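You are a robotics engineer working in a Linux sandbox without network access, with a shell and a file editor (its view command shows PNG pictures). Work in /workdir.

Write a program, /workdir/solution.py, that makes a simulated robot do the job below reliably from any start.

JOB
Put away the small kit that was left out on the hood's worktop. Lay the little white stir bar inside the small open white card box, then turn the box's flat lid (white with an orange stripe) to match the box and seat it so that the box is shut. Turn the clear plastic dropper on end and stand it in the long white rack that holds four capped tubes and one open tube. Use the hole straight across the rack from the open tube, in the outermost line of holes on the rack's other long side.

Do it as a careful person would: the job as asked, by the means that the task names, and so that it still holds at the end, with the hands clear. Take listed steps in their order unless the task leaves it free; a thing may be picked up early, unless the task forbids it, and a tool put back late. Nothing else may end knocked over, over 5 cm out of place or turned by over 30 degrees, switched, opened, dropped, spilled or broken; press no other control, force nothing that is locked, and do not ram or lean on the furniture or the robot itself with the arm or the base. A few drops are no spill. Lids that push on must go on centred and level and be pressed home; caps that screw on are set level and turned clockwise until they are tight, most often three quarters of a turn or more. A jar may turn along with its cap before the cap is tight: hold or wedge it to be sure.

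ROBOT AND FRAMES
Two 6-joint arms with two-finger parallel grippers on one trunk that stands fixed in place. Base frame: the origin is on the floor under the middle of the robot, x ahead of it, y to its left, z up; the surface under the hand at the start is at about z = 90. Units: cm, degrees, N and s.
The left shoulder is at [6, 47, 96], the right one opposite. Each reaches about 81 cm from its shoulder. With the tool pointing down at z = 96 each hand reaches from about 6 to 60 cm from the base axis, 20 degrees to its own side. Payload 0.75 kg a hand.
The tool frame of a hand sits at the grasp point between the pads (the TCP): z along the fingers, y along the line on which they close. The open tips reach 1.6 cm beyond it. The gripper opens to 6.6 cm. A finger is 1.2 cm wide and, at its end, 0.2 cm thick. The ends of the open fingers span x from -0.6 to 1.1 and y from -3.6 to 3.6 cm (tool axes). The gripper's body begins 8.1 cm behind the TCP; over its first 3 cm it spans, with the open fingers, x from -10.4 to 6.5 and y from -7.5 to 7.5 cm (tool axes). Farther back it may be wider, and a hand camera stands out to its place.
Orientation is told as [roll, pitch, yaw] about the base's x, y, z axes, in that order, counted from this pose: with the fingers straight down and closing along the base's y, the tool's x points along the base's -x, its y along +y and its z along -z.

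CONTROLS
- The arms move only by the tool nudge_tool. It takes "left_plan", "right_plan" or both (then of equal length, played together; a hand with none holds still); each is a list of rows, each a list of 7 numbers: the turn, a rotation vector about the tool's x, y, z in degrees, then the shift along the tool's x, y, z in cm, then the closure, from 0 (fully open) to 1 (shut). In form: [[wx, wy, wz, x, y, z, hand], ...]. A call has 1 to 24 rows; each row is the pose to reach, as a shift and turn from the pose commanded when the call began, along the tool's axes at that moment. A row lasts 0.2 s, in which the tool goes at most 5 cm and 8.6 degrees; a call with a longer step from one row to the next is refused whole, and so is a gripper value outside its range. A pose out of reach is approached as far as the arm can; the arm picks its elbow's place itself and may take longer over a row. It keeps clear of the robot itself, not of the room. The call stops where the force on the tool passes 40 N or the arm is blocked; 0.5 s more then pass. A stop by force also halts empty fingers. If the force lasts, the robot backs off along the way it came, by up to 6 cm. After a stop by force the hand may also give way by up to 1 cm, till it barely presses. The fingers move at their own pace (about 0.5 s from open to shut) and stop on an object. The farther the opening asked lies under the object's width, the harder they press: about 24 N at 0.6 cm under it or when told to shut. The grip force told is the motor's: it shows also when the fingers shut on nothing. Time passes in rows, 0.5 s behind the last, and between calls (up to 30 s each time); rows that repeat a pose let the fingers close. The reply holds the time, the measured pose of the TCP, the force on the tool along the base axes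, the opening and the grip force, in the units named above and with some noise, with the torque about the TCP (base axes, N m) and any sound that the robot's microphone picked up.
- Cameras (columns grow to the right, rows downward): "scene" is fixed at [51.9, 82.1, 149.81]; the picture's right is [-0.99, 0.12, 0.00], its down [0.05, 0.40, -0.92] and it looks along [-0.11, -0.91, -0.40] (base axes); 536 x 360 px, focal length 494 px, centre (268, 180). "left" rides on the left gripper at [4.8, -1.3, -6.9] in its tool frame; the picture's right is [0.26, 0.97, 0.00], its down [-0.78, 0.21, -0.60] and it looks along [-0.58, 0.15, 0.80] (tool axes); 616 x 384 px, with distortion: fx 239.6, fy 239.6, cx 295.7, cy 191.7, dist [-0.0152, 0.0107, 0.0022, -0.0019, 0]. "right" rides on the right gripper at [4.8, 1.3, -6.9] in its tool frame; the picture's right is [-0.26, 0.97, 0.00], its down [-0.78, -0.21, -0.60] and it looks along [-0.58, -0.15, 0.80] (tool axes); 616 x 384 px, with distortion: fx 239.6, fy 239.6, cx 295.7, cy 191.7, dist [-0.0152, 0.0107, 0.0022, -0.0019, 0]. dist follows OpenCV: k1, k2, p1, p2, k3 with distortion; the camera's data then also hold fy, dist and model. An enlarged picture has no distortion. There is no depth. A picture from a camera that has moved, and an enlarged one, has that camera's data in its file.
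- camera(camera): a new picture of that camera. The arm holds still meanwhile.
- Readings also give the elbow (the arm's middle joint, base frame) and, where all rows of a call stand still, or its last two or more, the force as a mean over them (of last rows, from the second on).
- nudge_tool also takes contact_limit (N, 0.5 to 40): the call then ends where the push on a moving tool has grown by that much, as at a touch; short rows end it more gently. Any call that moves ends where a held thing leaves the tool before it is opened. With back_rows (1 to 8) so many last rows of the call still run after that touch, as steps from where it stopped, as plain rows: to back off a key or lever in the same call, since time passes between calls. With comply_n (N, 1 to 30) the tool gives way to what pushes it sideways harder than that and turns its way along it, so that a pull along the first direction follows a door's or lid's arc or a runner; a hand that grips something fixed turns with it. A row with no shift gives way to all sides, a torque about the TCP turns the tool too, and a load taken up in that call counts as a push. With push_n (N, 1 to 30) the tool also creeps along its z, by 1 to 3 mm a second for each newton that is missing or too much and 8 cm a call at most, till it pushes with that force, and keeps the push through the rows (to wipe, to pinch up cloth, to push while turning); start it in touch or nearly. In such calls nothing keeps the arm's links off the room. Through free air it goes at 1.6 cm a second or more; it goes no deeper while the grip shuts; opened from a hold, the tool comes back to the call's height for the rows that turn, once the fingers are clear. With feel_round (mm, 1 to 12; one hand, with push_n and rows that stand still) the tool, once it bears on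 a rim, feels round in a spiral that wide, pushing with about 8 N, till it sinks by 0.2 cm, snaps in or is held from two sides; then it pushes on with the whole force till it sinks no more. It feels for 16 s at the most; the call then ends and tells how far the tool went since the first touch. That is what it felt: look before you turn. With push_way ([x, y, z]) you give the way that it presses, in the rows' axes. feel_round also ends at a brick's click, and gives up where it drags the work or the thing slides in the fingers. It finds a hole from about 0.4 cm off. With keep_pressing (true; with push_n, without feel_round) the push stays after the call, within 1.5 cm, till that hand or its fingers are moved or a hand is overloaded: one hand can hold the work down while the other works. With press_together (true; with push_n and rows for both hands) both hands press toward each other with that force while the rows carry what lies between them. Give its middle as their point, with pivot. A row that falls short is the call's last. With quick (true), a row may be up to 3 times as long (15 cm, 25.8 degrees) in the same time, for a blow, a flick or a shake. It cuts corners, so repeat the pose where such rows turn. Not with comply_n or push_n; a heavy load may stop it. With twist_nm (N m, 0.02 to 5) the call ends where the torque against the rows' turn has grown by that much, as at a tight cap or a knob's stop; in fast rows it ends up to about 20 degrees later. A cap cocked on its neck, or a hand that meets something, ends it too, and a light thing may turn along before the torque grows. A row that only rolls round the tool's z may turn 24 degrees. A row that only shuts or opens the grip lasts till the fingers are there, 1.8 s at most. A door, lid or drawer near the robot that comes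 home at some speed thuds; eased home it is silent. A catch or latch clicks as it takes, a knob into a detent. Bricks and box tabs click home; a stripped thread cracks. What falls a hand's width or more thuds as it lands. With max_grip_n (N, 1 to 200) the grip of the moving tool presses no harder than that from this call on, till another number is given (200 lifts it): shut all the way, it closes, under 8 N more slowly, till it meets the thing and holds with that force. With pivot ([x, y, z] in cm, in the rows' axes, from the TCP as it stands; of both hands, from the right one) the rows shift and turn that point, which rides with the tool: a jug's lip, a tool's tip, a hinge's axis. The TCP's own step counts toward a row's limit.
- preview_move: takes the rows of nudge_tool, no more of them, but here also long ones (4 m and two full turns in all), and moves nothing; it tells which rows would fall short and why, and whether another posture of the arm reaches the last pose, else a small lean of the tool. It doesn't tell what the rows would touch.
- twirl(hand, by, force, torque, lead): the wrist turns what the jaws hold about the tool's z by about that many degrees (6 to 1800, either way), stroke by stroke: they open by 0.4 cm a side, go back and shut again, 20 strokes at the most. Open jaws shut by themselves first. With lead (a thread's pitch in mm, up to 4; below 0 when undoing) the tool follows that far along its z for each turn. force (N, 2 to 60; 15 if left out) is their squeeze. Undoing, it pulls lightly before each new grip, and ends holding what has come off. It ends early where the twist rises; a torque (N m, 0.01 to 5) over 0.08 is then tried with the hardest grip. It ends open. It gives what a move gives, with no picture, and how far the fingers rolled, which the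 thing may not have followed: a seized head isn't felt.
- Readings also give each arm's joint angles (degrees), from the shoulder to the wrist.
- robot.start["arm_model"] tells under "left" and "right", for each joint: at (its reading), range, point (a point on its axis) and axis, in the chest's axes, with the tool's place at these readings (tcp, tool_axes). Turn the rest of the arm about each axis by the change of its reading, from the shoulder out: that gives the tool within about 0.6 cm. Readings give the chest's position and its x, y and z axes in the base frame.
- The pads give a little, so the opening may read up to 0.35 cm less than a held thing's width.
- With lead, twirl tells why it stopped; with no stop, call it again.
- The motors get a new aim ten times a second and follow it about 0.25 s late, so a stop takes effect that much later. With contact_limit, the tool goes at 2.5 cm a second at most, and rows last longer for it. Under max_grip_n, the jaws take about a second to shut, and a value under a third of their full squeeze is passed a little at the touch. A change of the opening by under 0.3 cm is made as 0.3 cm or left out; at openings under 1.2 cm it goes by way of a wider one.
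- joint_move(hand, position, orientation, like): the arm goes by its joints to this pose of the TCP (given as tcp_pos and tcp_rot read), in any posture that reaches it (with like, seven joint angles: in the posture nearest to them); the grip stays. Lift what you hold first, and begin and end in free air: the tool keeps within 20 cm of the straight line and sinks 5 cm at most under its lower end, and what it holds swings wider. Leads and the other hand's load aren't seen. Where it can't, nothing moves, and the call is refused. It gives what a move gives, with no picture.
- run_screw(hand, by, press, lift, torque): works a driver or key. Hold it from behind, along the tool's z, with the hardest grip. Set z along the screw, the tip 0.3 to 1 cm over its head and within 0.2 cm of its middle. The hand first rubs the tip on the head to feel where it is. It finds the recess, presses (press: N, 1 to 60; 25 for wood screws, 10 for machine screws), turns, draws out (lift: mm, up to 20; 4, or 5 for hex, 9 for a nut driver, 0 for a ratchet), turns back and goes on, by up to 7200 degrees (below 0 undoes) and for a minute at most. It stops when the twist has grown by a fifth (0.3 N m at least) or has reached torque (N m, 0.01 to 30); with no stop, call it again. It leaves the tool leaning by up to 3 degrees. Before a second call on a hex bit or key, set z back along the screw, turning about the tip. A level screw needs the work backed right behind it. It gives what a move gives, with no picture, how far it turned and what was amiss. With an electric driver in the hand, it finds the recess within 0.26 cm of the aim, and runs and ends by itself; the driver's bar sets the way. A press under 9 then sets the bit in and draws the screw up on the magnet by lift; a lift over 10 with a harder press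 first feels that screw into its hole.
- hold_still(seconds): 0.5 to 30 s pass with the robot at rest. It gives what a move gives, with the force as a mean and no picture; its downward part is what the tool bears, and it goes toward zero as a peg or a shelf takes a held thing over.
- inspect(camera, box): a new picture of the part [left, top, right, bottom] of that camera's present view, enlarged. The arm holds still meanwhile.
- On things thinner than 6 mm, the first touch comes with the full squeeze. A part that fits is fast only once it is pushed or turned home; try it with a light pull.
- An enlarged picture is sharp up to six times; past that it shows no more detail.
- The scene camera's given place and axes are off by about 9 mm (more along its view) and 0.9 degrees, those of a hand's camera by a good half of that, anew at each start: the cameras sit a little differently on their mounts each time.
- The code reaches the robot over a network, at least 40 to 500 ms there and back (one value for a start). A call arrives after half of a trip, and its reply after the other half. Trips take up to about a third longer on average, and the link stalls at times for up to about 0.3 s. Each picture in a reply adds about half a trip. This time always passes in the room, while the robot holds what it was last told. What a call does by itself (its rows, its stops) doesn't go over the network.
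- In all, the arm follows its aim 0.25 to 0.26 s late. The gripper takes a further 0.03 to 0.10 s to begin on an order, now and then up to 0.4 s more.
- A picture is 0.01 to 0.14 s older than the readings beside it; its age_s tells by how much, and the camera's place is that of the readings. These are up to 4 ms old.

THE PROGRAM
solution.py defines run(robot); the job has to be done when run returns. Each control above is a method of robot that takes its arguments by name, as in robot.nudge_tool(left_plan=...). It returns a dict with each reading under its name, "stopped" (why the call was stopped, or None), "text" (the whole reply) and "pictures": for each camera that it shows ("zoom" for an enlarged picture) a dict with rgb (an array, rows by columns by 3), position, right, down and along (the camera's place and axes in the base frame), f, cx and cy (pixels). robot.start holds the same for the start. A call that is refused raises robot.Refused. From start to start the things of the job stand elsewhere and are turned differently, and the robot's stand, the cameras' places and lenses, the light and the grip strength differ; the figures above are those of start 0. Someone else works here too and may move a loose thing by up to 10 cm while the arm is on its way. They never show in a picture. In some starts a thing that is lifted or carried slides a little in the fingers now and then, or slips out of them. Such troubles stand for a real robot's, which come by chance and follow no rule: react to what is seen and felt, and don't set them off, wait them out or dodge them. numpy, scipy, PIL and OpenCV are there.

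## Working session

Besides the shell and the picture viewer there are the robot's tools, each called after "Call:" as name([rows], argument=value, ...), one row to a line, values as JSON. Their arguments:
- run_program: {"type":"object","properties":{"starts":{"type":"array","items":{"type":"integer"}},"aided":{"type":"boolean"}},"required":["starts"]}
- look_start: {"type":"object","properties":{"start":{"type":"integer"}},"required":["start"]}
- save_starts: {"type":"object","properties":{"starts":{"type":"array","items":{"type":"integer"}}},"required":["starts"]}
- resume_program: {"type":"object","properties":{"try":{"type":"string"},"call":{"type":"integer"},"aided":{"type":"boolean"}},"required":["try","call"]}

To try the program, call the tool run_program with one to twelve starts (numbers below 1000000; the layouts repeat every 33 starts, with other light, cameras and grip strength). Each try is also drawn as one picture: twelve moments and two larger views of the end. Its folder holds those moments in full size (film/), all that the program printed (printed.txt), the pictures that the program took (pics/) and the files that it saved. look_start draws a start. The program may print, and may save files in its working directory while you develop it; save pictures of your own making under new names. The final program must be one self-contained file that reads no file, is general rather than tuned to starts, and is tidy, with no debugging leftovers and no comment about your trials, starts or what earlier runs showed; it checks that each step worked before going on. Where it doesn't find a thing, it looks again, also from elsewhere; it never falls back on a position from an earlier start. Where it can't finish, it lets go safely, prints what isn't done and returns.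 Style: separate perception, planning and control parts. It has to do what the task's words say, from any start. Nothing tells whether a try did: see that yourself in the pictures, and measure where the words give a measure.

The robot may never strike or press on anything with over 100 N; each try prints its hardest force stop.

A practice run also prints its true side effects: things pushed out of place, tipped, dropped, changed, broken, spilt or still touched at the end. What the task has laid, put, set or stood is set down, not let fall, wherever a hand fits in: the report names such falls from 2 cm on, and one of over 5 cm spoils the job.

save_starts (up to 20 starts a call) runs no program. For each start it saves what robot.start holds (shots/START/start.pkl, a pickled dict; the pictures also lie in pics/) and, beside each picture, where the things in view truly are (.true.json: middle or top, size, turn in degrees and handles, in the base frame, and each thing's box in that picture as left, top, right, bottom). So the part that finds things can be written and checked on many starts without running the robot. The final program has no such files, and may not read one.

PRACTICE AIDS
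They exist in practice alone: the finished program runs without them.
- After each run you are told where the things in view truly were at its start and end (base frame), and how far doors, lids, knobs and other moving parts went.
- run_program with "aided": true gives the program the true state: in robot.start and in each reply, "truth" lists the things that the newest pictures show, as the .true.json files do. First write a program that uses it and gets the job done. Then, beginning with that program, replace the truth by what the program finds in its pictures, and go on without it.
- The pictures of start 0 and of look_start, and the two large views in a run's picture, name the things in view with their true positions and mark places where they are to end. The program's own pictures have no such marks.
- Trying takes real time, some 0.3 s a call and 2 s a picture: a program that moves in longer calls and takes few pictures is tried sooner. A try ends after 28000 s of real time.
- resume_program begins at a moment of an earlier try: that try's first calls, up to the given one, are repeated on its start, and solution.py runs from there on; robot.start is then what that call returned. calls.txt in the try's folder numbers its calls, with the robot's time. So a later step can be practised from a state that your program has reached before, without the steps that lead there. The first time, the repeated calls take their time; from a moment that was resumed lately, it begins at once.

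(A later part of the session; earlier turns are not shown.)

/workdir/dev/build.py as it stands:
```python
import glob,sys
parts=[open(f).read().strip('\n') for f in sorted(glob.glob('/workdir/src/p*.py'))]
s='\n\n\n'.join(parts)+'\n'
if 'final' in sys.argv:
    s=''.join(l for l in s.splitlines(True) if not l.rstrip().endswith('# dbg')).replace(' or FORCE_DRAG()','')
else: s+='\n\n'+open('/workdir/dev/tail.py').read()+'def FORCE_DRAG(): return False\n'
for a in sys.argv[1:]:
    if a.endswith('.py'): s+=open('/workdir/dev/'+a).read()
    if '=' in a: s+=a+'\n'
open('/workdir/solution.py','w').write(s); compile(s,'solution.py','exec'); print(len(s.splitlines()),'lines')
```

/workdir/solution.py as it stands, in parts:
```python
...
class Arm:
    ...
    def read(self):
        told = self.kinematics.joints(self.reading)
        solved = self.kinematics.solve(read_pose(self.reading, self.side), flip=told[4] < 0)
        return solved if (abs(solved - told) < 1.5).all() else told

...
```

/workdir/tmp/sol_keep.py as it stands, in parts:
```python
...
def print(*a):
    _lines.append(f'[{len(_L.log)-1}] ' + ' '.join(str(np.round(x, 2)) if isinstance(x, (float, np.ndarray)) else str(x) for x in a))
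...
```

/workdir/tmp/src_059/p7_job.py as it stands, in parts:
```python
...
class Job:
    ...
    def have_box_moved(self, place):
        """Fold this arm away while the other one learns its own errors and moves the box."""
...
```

View /tmp/sheet.png

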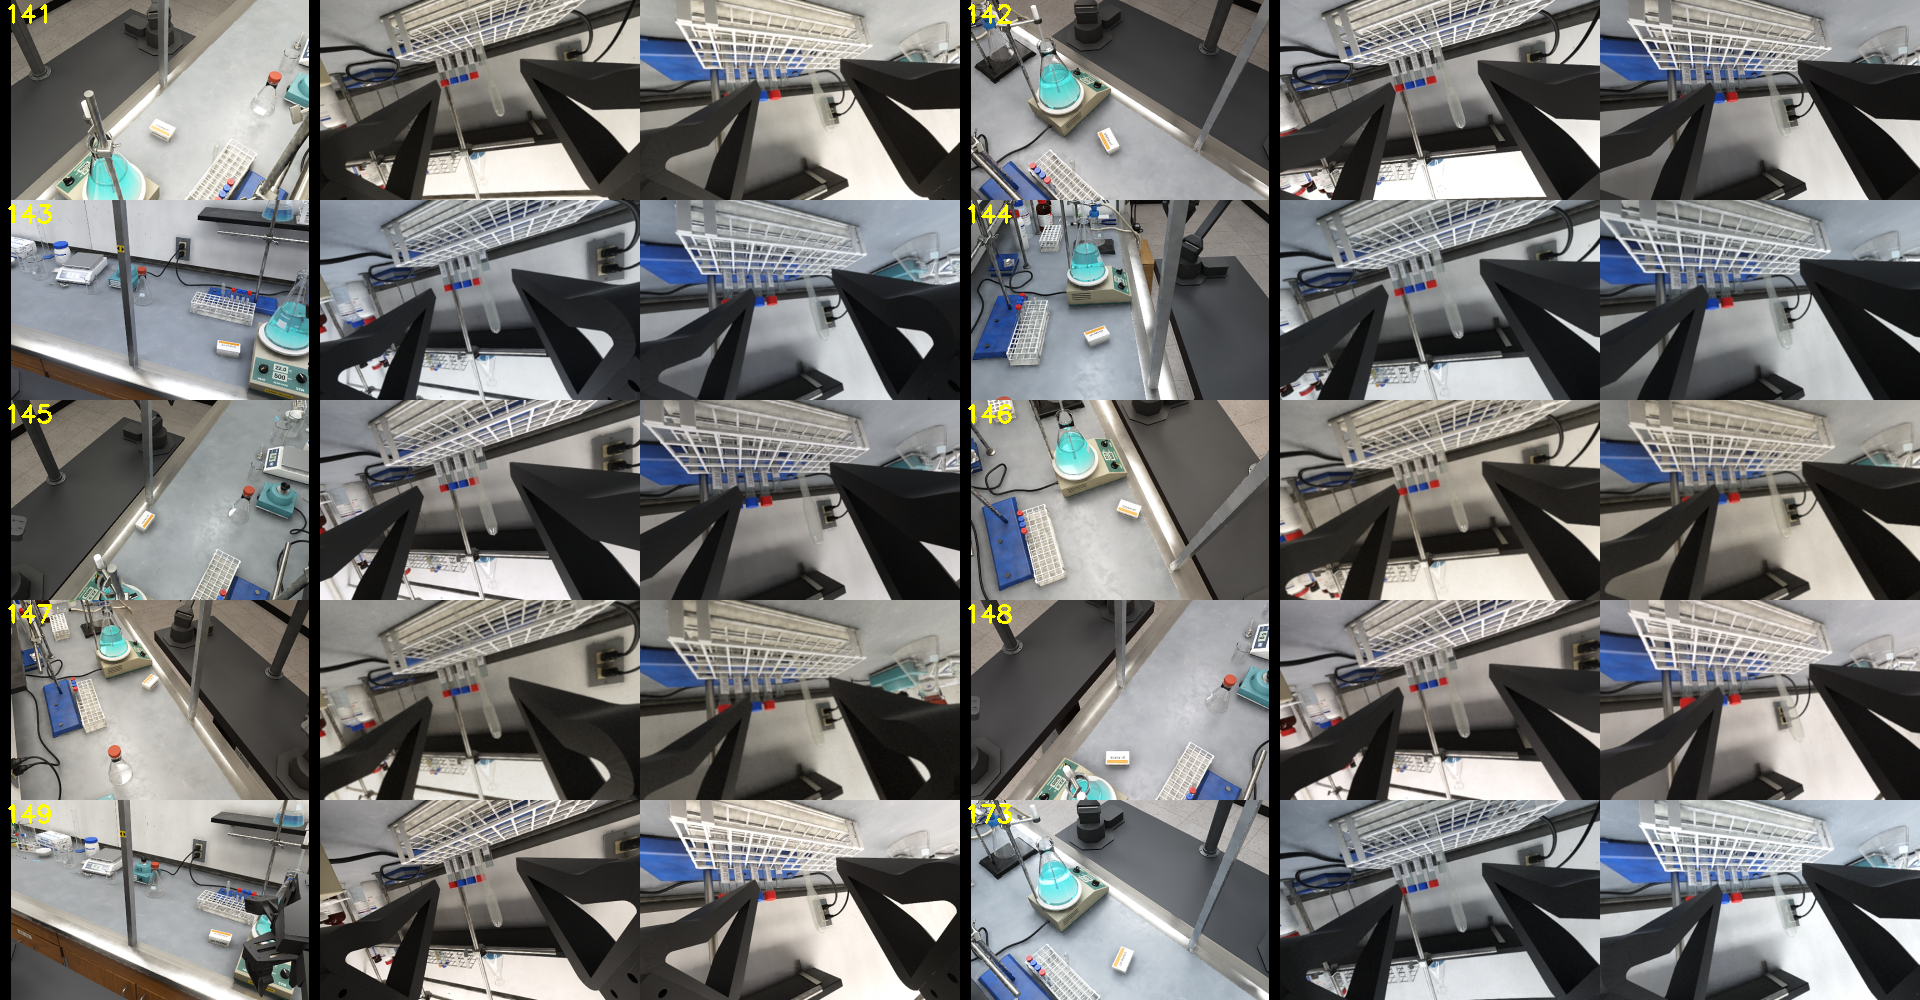

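View /workdir/runs/059_start143/film.png

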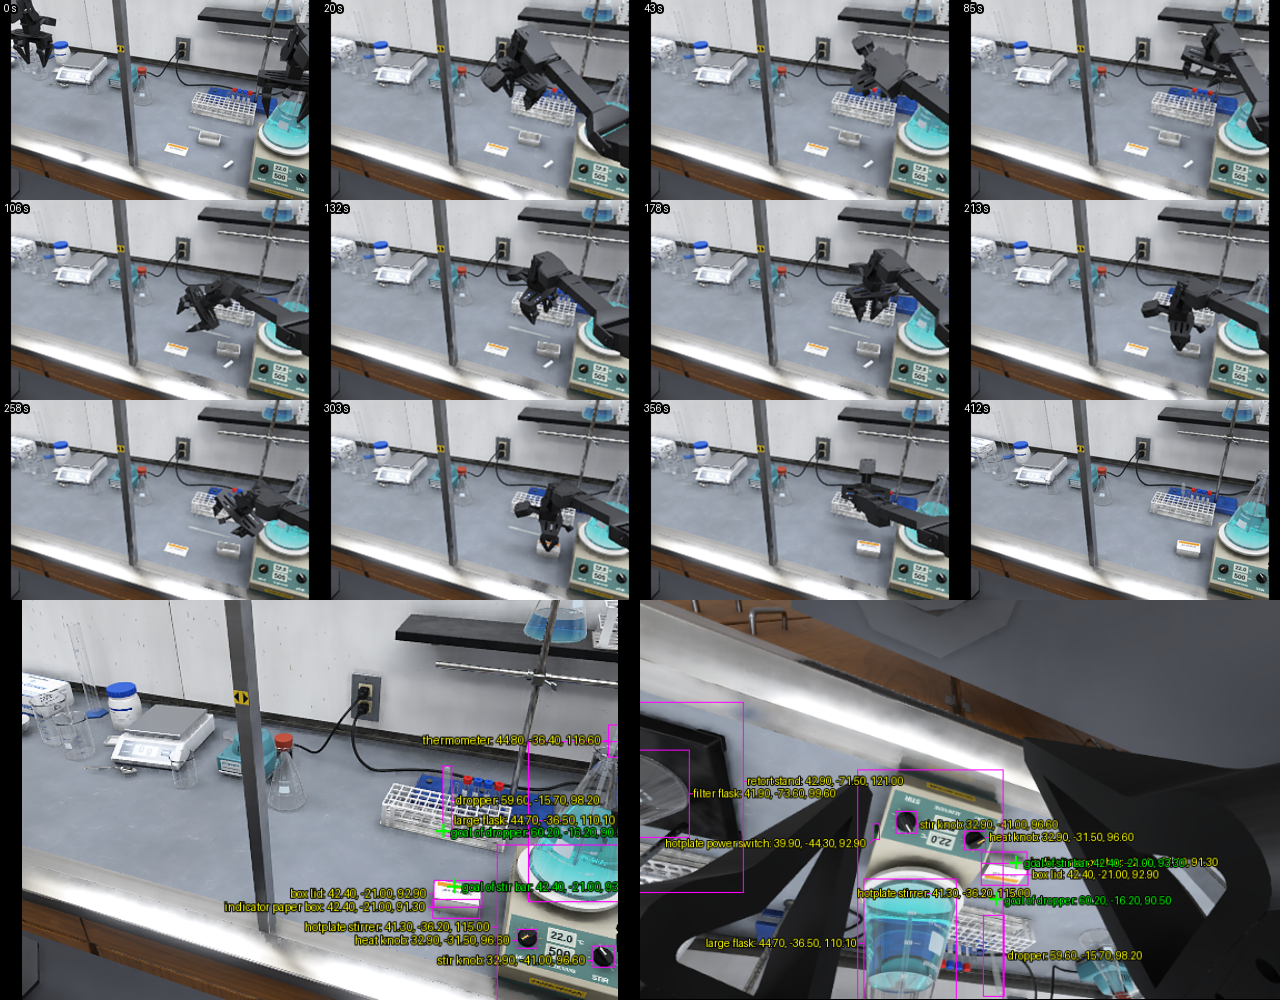

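```bash
cd /workdir; sed -n 1,12p runs/059_start143/calls.txt; cat > dev/exp_helper.py <<'E'
_move_box, _seat, _stand = Job.move_box, Job.seat_lid, Job.stand_dropper
def _aided(job): return bool(job.robot.start.get('truth'))
def _forced(self, place):
    if self.arm.side == 'right' and _aided(self):
        print('Helper'); return self.have_box_moved(place)
    return _move_box(self, place)
Job.move_box = _forced
Job.seat_lid = lambda self: None if _aided(self) else _seat(self)
Job.stand_dropper = lambda self: None if _aided(self) else _stand(self)
E
python dev/build.py exp_helper.py
```

```text
1 1.1 s joint_move
2 2.0 s joint_move
3 5.8 s nudge_tool
4 8.2 s nudge_tool
5 10.3 s nudge_tool
6 11.2 s joint_move
7 13.8 s nudge_tool
8 14.0 s camera
9 19.6 s nudge_tool
10 19.8 s camera
11 23.8 s nudge_tool
12 23.9 s camera
2630 lines
```

Call:
run_program(starts=[8,41,74], aided=true)

```text
start 8: the program ran to its end; ended at 411 s after 187 calls; force stops 0; side effects: none; picture: runs/060_start8/film.png
truly, at the start (base frame, cm): stir bar middle [41.8, -8.4, 90.5], turned 148.0 degrees; indicator paper box middle [46.2, 9.4, 91.3], turned -3.0 degrees; dropper middle [48.9, -1.9, 90.7], turned -93.0 degrees; sample rack front hole top [60.2, -1.5, 90.5], turned -92.0 degrees; heat knob middle [32.9, -16.5, 96.6], turned to 0.0 degrees (shut 0.0, open 270.0); large flask middle [44.8, -21.0, 110.1], turned -104.0 degrees; rubber stopper middle [61.0, 32.0, 103.7], turned -60.0 degrees; thermometer middle [44.8, -21.4, 116.6], turned -135.0 degrees; stir knob middle [32.9, -26.0, 96.6], turned to 90.0 degrees (shut 0.0, open 270.0); hotplate stirrer middle [41.3, -21.2, 115.0], turned -90.0 degrees; box lid middle [38.0, 10.0, 90.1], turned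 -90.0 degrees; small flask middle [61.0, 32.0, 96.8], turned -60.0 degrees; hotplate power switch middle [39.9, -29.3, 92.9], turned to 11.0 degrees (shut -11.0, open 11.0); mixer switch middle [65.1, 42.6, 92.9], turned to -11.0 degrees (shut -11.0, open 11.0); mixer cup middle [72.0, 45.0, 100.0], slid to -0.0 (shut 0.0, open 0.4); sample rack middle [63.1, -0.7, 92.6], turned -92.0 degrees
truly, at the end (base frame, cm): stir bar middle [46.7, 8.6, 90.9], turned -146.0 degrees; indicator paper box middle [46.7, 8.8, 91.3], turned 14.0 degrees; dropper middle [48.9, -1.9, 90.7], turned -93.0 degrees; sample rack front hole top [60.2, -1.5, 90.5], turned -92.0 degrees; stir knob middle [32.9, -26.0, 96.6], turned to 90.0 degrees (shut 0.0, open 270.0); heat knob middle [32.9, -16.5, 96.6], turned to 0.0 degrees (shut 0.0, open 270.0); hotplate power switch middle [39.9, -29.3, 92.9], turned to 11.0 degrees (shut -11.0, open 11.0); funnel clamp middle [38.7, -62.1, 111.0], turned -131.0 degrees; funnel adaptor middle [41.2, -59.3, 107.9], turned -131.0 degrees; large flask middle [44.8, -21.0, 110.1], turned -104.0 degrees; thermometer middle [44.8, -21.4, 116.6], turned -135.0 degrees; hotplate stirrer middle [41.3, -21.2, 115.0], turned -90.0 degrees; filter flask middle [41.9, -58.6, 99.6], turned -131.0 degrees; retort stand middle [42.9, -56.5, 121.0], turned -90.0 degrees; box lid middle [38.0, 10.0, 90.1], turned -90.0 degrees
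truly, parts that move: heat knob turns from 0 (shut) to 270 (open) degrees: 0 at the start, 0 to 0 on the way, 0 at the end; stir knob turns from 0 (shut) to 270 (open) degrees: 90 at the start, 90 to 90 on the way, 90 at the end; hotplate power switch turns from -11 (shut) to 11 (open) degrees: 11 at the start, 11 to 11 on the way, 11 at the end; mixer switch turns from -11 (shut) to 11 (open) degrees: -11 at the start, -11 to -11 on the way, -11 at the end; mixer cup slides from 0 (shut) to 4 (open) mm: -0 at the start, -0 to -0 on the way, -0 at the end
[33] Helper
[48] Trying again: no free way was found.
[68] Trying again: no free way was found. cpu 66s calls 188

start 41: the program ran to its end; ended at 497 s after 258 calls; force stops 0; side effects: none; picture: runs/060_start41/film.png
truly, at the start (base frame, cm): stir bar middle [41.8, -8.4, 90.5], turned 148.0 degrees; indicator paper box middle [46.2, 9.4, 91.3], turned -3.0 degrees; dropper middle [48.9, -1.9, 90.7], turned -93.0 degrees; sample rack front hole top [60.2, -1.5, 90.5], turned -92.0 degrees; heat knob middle [32.9, -16.5, 96.6], turned to 0.0 degrees (shut 0.0, open 270.0); large flask middle [44.8, -21.0, 110.1], turned -104.0 degrees; stir knob middle [32.9, -26.0, 96.6], turned to 90.0 degrees (shut 0.0, open 270.0); rubber stopper middle [61.0, 32.0, 103.7], turned -60.0 degrees; thermometer middle [44.8, -21.4, 116.6], turned -135.0 degrees; box lid middle [38.0, 10.0, 90.1], turned -90.0 degrees; hotplate stirrer middle [41.3, -21.2, 115.0], turned -90.0 degrees; small flask middle [61.0, 32.0, 96.8], turned -60.0 degrees; hotplate power switch middle [39.9, -29.3, 92.9], turned to 11.0 degrees (shut -11.0, open 11.0); tube cap middle [65.9, -3.6, 99.9], turned -120.0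 degrees; sample rack middle [63.1, -0.7, 92.6], turned -92.0 degrees; blank tube middle [65.9, -1.7, 94.5], turned -90.0 degrees
truly, at the end (base frame, cm): stir bar middle [46.5, 7.3, 90.9], turned -177.0 degrees; indicator paper box middle [46.9, 7.2, 91.3], turned 23.0 degrees; dropper middle [48.9, -1.9, 90.7], turned -93.0 degrees; sample rack front hole top [60.2, -1.5, 90.5], turned -92.0 degrees; stir knob middle [32.9, -26.0, 96.6], turned to 90.0 degrees (shut 0.0, open 270.0); hotplate power switch middle [39.9, -29.3, 92.9], turned to 11.0 degrees (shut -11.0, open 11.0); large flask middle [44.8, -21.0, 110.1], turned -104.0 degrees; thermometer middle [44.8, -21.4, 116.6], turned -135.0 degrees; hotplate stirrer middle [41.3, -21.2, 115.0], turned -90.0 degrees; box lid middle [38.0, 10.0, 90.1], turned -90.0 degrees
truly, parts that move: heat knob turns from 0 (shut) to 270 (open) degrees: 0 at the start, 0 to 0 on the way, 0 at the end; stir knob turns from 0 (shut) to 270 (open) degrees: 90 at the start, 90 to 90 on the way, 90 at the end; hotplate power switch turns from -11 (shut) to 11 (open) degrees: 11 at the start, 11 to 11 on the way, 11 at the end; mixer switch turns from -11 (shut) to 11 (open) degrees: -11 at the start, -11 to -11 on the way, -11 at the end; mixer cup slides from 0 (shut) to 4 (open) mm: -0 at the start, -0 to -0 on the way, -0 at the end
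7] Trying again: no grip takes the box to its place.
[102] Trying again: no grip takes the box to its place.
[107] Trying again: no grip takes the box to its place.
[114] Trying again: no grip takes the box to its place.
[119] Trying again: no grip takes the box to its place.
[124] Trying again: no grip takes the box to its place.
[129] Trying again: no grip takes the box to its place.
[134] Trying again: no grip takes the box to its place.
[142] Trying again: no grip takes the box to its place. cpu 86s calls 259

start 74: the program ran to its end; ended at 338 s after 146 calls; force stops 0; side effects: none; picture: runs/060_start74/film.png
truly, at the start (base frame, cm): stir bar middle [41.8, -8.4, 90.5], turned 148.0 degrees; indicator paper box middle [46.2, 9.4, 91.3], turned -3.0 degrees; dropper middle [48.9, -1.9, 90.7], turned -93.0 degrees; sample rack front hole top [60.2, -1.5, 90.5], turned -92.0 degrees; heat knob middle [32.9, -16.5, 96.6], turned to 0.0 degrees (shut 0.0, open 270.0); large flask middle [44.8, -21.0, 110.1], turned -104.0 degrees; rubber stopper middle [61.0, 32.0, 103.7], turned -60.0 degrees; thermometer middle [44.8, -21.4, 116.6], turned -135.0 degrees; stir knob middle [32.9, -26.0, 96.6], turned to 90.0 degrees (shut 0.0, open 270.0); box lid middle [38.0, 10.0, 90.1], turned -90.0 degrees; hotplate stirrer middle [41.3, -21.2, 115.0], turned -90.0 degrees; small flask middle [61.0, 32.0, 96.8], turned -60.0 degrees; tube cap middle [65.9, -3.6, 99.9], turned -120.0 degrees; sample rack middle [63.1, -0.7, 92.6], turned -92.0 degrees; blank tube middle [65.9, -1.7, 94.5], turned -90.0 degrees; tube cap middle [65.8, -5.5, 99.9], turned -105.0 degrees
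truly, at the end (base frame, cm): stir bar middle [46.7, 6.8, 90.9], turned -145.0 degrees; indicator paper box middle [46.8, 7.5, 91.3], turned 18.0 degrees; dropper middle [48.9, -1.9, 90.7], turned -93.0 degrees; sample rack front hole top [60.2, -1.5, 90.5], turned -92.0 degrees; stir knob middle [32.9, -26.0, 96.6], turned to 90.0 degrees (shut 0.0, open 270.0); heat knob middle [32.9, -16.5, 96.6], turned to 0.0 degrees (shut 0.0, open 270.0); hotplate power switch middle [39.9, -29.3, 92.9], turned to 11.0 degrees (shut -11.0, open 11.0); funnel clamp middle [38.7, -62.1, 111.0], turned -131.0 degrees; funnel adaptor middle [41.2, -59.3, 107.9], turned -131.0 degrees; stand clamp jaw middle [42.7, -57.4, 110.9], turned to 0.3 degrees (shut 0.0, open 55.0); filter funnel middle [41.5, -58.8, 118.7], turned -104.0 degrees; large flask middle [44.8, -21.0, 110.1], turned -104.0 degrees; thermometer middle [44.8, -21.4, 116.6], turned -135.0 degrees; filter flask middle [41.9, -58.6, 99.6], turned -131.0 degrees; hotplate stirrer middle [41.3, -21.2, 115.0], turned -90.0 degrees; stand clamp thumb screw middle [45.7, -59.2, 111.0], turned to 0.0 degrees (shut 0.0, open 720.0)
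truly, parts that move: heat knob turns from 0 (shut) to 270 (open) degrees: 0 at the start, 0 to 0 on the way, 0 at the end; stir knob turns from 0 (shut) to 270 (open) degrees: 90 at the start, 90 to 90 on the way, 90 at the end; hotplate power switch turns from -11 (shut) to 11 (open) degrees: 11 at the start, 11 to 11 on the way, 11 at the end; stand clamp jaw turns from 0 (shut) to 55 (open) degrees: 0.3 at the start, 0.3 to 0.3 on the way, 0.3 at the end; stand clamp thumb screw turns from 0 (shut) to 720 (open) degrees: 0 at the start, 0 to 0 on the way, 0 at the end
[38] Helper cpu 41s calls 147
```

```bash
cd /workdir; cp tmp/solution_059.py solution.py; md5sum solution.py
```

```text
da74aa7f8a2fe7ce9a32ef740d8303b1  solution.py
```

```bash
cd /workdir; for s in 41 8; do echo == $s; grep -v travel runs/060_start$s/trace.txt | cut -c1-110 | sed -n '/Helper/,$p' | head -60; done; echo; grep -n "Trying\|Helper\|Giving" runs/060_start41/trace.txt | cut -c1-90; python - <<'E'
import ast; s=open('/workdir/solution.py').read(); ast.parse(s); print(len(s.splitlines()), [w for w in ('dbg','pickle','open(','truth','FORCE_DRAG') if w in s])
E
```

```text
== 41
[34] Helper
[34] > fold
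[36] > study rack
[40]   observe rack False missing []
[40] > study rack
[43]   observe rack True missing []
[43] > study dropper
[46]   observe dropper True missing []
[46] > study lid
[49]   observe lid True missing []
[49] > study box
[51]   world.put dropper [48.39 -2.82 90.  ] -93.31
[52]   observe box True missing []
[52] > pick box OnTable
[55]   observe box True missing []
[59]   observe box False missing []
[64] touch 0.0 [ 0.04 -0.    0.09 -0.09 -0.14  0.  ]
[65] width 0.0
[66]   world.lose box
[66] Trying again: the fingers missed the box.
[68] > pick box OnTable
[73]   world.put box [44.06 14.09 90.  ] 3.0
[73] > study box
[77]   observe box True missing []
[77] Trying again: no grip takes the box to its place.
[79] > pick box OnTable
[79] > study box
[82]   observe box True missing []
[82] Trying again: no grip takes the box to its place.
[84] > pick box OnTable
[84] > study box
[87]   observe box True missing []
[87] Trying again: no grip takes the box to its place.
[89] > pick box OnTable
[89] > study box
[92]   observe box True missing []
[92] Trying again: no grip takes the box to its place.
[94] > pick box OnTable
[94] > study box
[97]   observe box True missing []
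[97] Trying again: no grip takes the box to its place.
[99] > pick box OnTable
[99] > study box
[102]   observe box True missing []
[102] Trying again: no grip takes the box to its place.
[104] > pick box OnTable
[104] > study box
[107]   observe box True missing []
[107] Trying again: no grip takes the box to its place.
[109] > pick box OnTable
[109] > study box
[114]   observe box True missing []
[114] Trying again: no grip takes the box to its place.
[116] > pick box OnTable
[116] > study box
[119]   observe box True missing []
[119] Trying again: no grip takes the box to its place.
[121] > pick box OnTable
[121] > study box
[124]   observe box True missing []
== 8
[33] Helper
[33] > fold
[35] > study rack
[39]   observe rack True missing []
[39] > study rack
[42]   world.put dropper [48.38 -2.45 90.  ] -91.46
[43]   observe rack True missing []
[43] > study dropper
[48]   observe dropper True missing []
[48] > study lid
[48] Trying again: no free way was found.
[50] > study rack
[53]   observe rack False missing []
[53] > study rack
[56]   observe rack True missing []
[56] > study dropper
[65]   observe dropper True missing []
[65] > study lid
[68]   observe lid True missing []
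[68] > study box
[68] Trying again: no free way was found.
[70] > study rack
[75]   world.put dropper [48.73  1.23 90.  ] -94.06
[76]   observe rack True missing []
[76] > study rack
[80]   observe rack True missing []
[80] > study dropper
[84]   world.put dropper [48.43 -2.36 90.  ] -93.53
[85]   observe dropper True missing []
[85] > study lid
[88]   observe lid True missing []
[88] > study box
[91]   observe box True missing []
[91] > pick box OnTable
[94]   observe box True missing []
[98]   observe box True missing []
[104] touch 0.0 [ 0.03 -0.06  0.08 -0.19 -0.23 -0.06]
[105] width 0.23
[106] > set_down OnTable
[113] above [ 0.07 -0.   -0.5   0.04 -0.3   0.08]
[117] touch -0.07 [-0.17  0.11  0.07  0.46  0.48 -0.17]
[118] > let_go OnTable ndarray
[120]   world.put box [46.14  8.81 90.  ] 13.37
[121] > fold
[123]   world.lose box
[123] > study box
[129]   world.put box [47.11  8.65 90.  ] 15.0
[134]   observe box True missing []
[134] > pick stir bar InBox
[138]   observe stir bar True missing []
[139]   observe box False missing []
[139] > study box
[143]   observe box True missing []
[147]   observe stir bar True missing []
[155] touch 0.16 [-0.09 -0.13 -0.16 -0.16  0.78 -0.09]
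[156] width 0.9
[157] > set_down InBox
[161]   observe box True missing []
[164]   observe box True missing []
[176] above [ 0.05 -0.02 -0.07 -0.14 -0.1   0.03]

29:[34] Helper
56:[66] Trying again: the fingers missed the box.
64:[77] Trying again: no grip takes the box to its place.
69:[82] Trying again: no grip takes the box to its place.
74:[87] Trying again: no grip takes the box to its place.
79:[92] Trying again: no grip takes the box to its place.
84:[97] Trying again: no grip takes the box to its place.
89:[102] Trying again: no grip takes the box to its place.
94:[107] Trying again: no grip takes the box to its place.
99:[114] Trying again: no grip takes the box to its place.
104:[119] Trying again: no grip takes the box to its place.
109:[124] Trying again: no grip takes the box to its place.
114:[129] Trying again: no grip takes the box to its place.
119:[134] Trying again: no grip takes the box to its place.
127:[142] Trying again: no grip takes the box to its place.
2563 []
```

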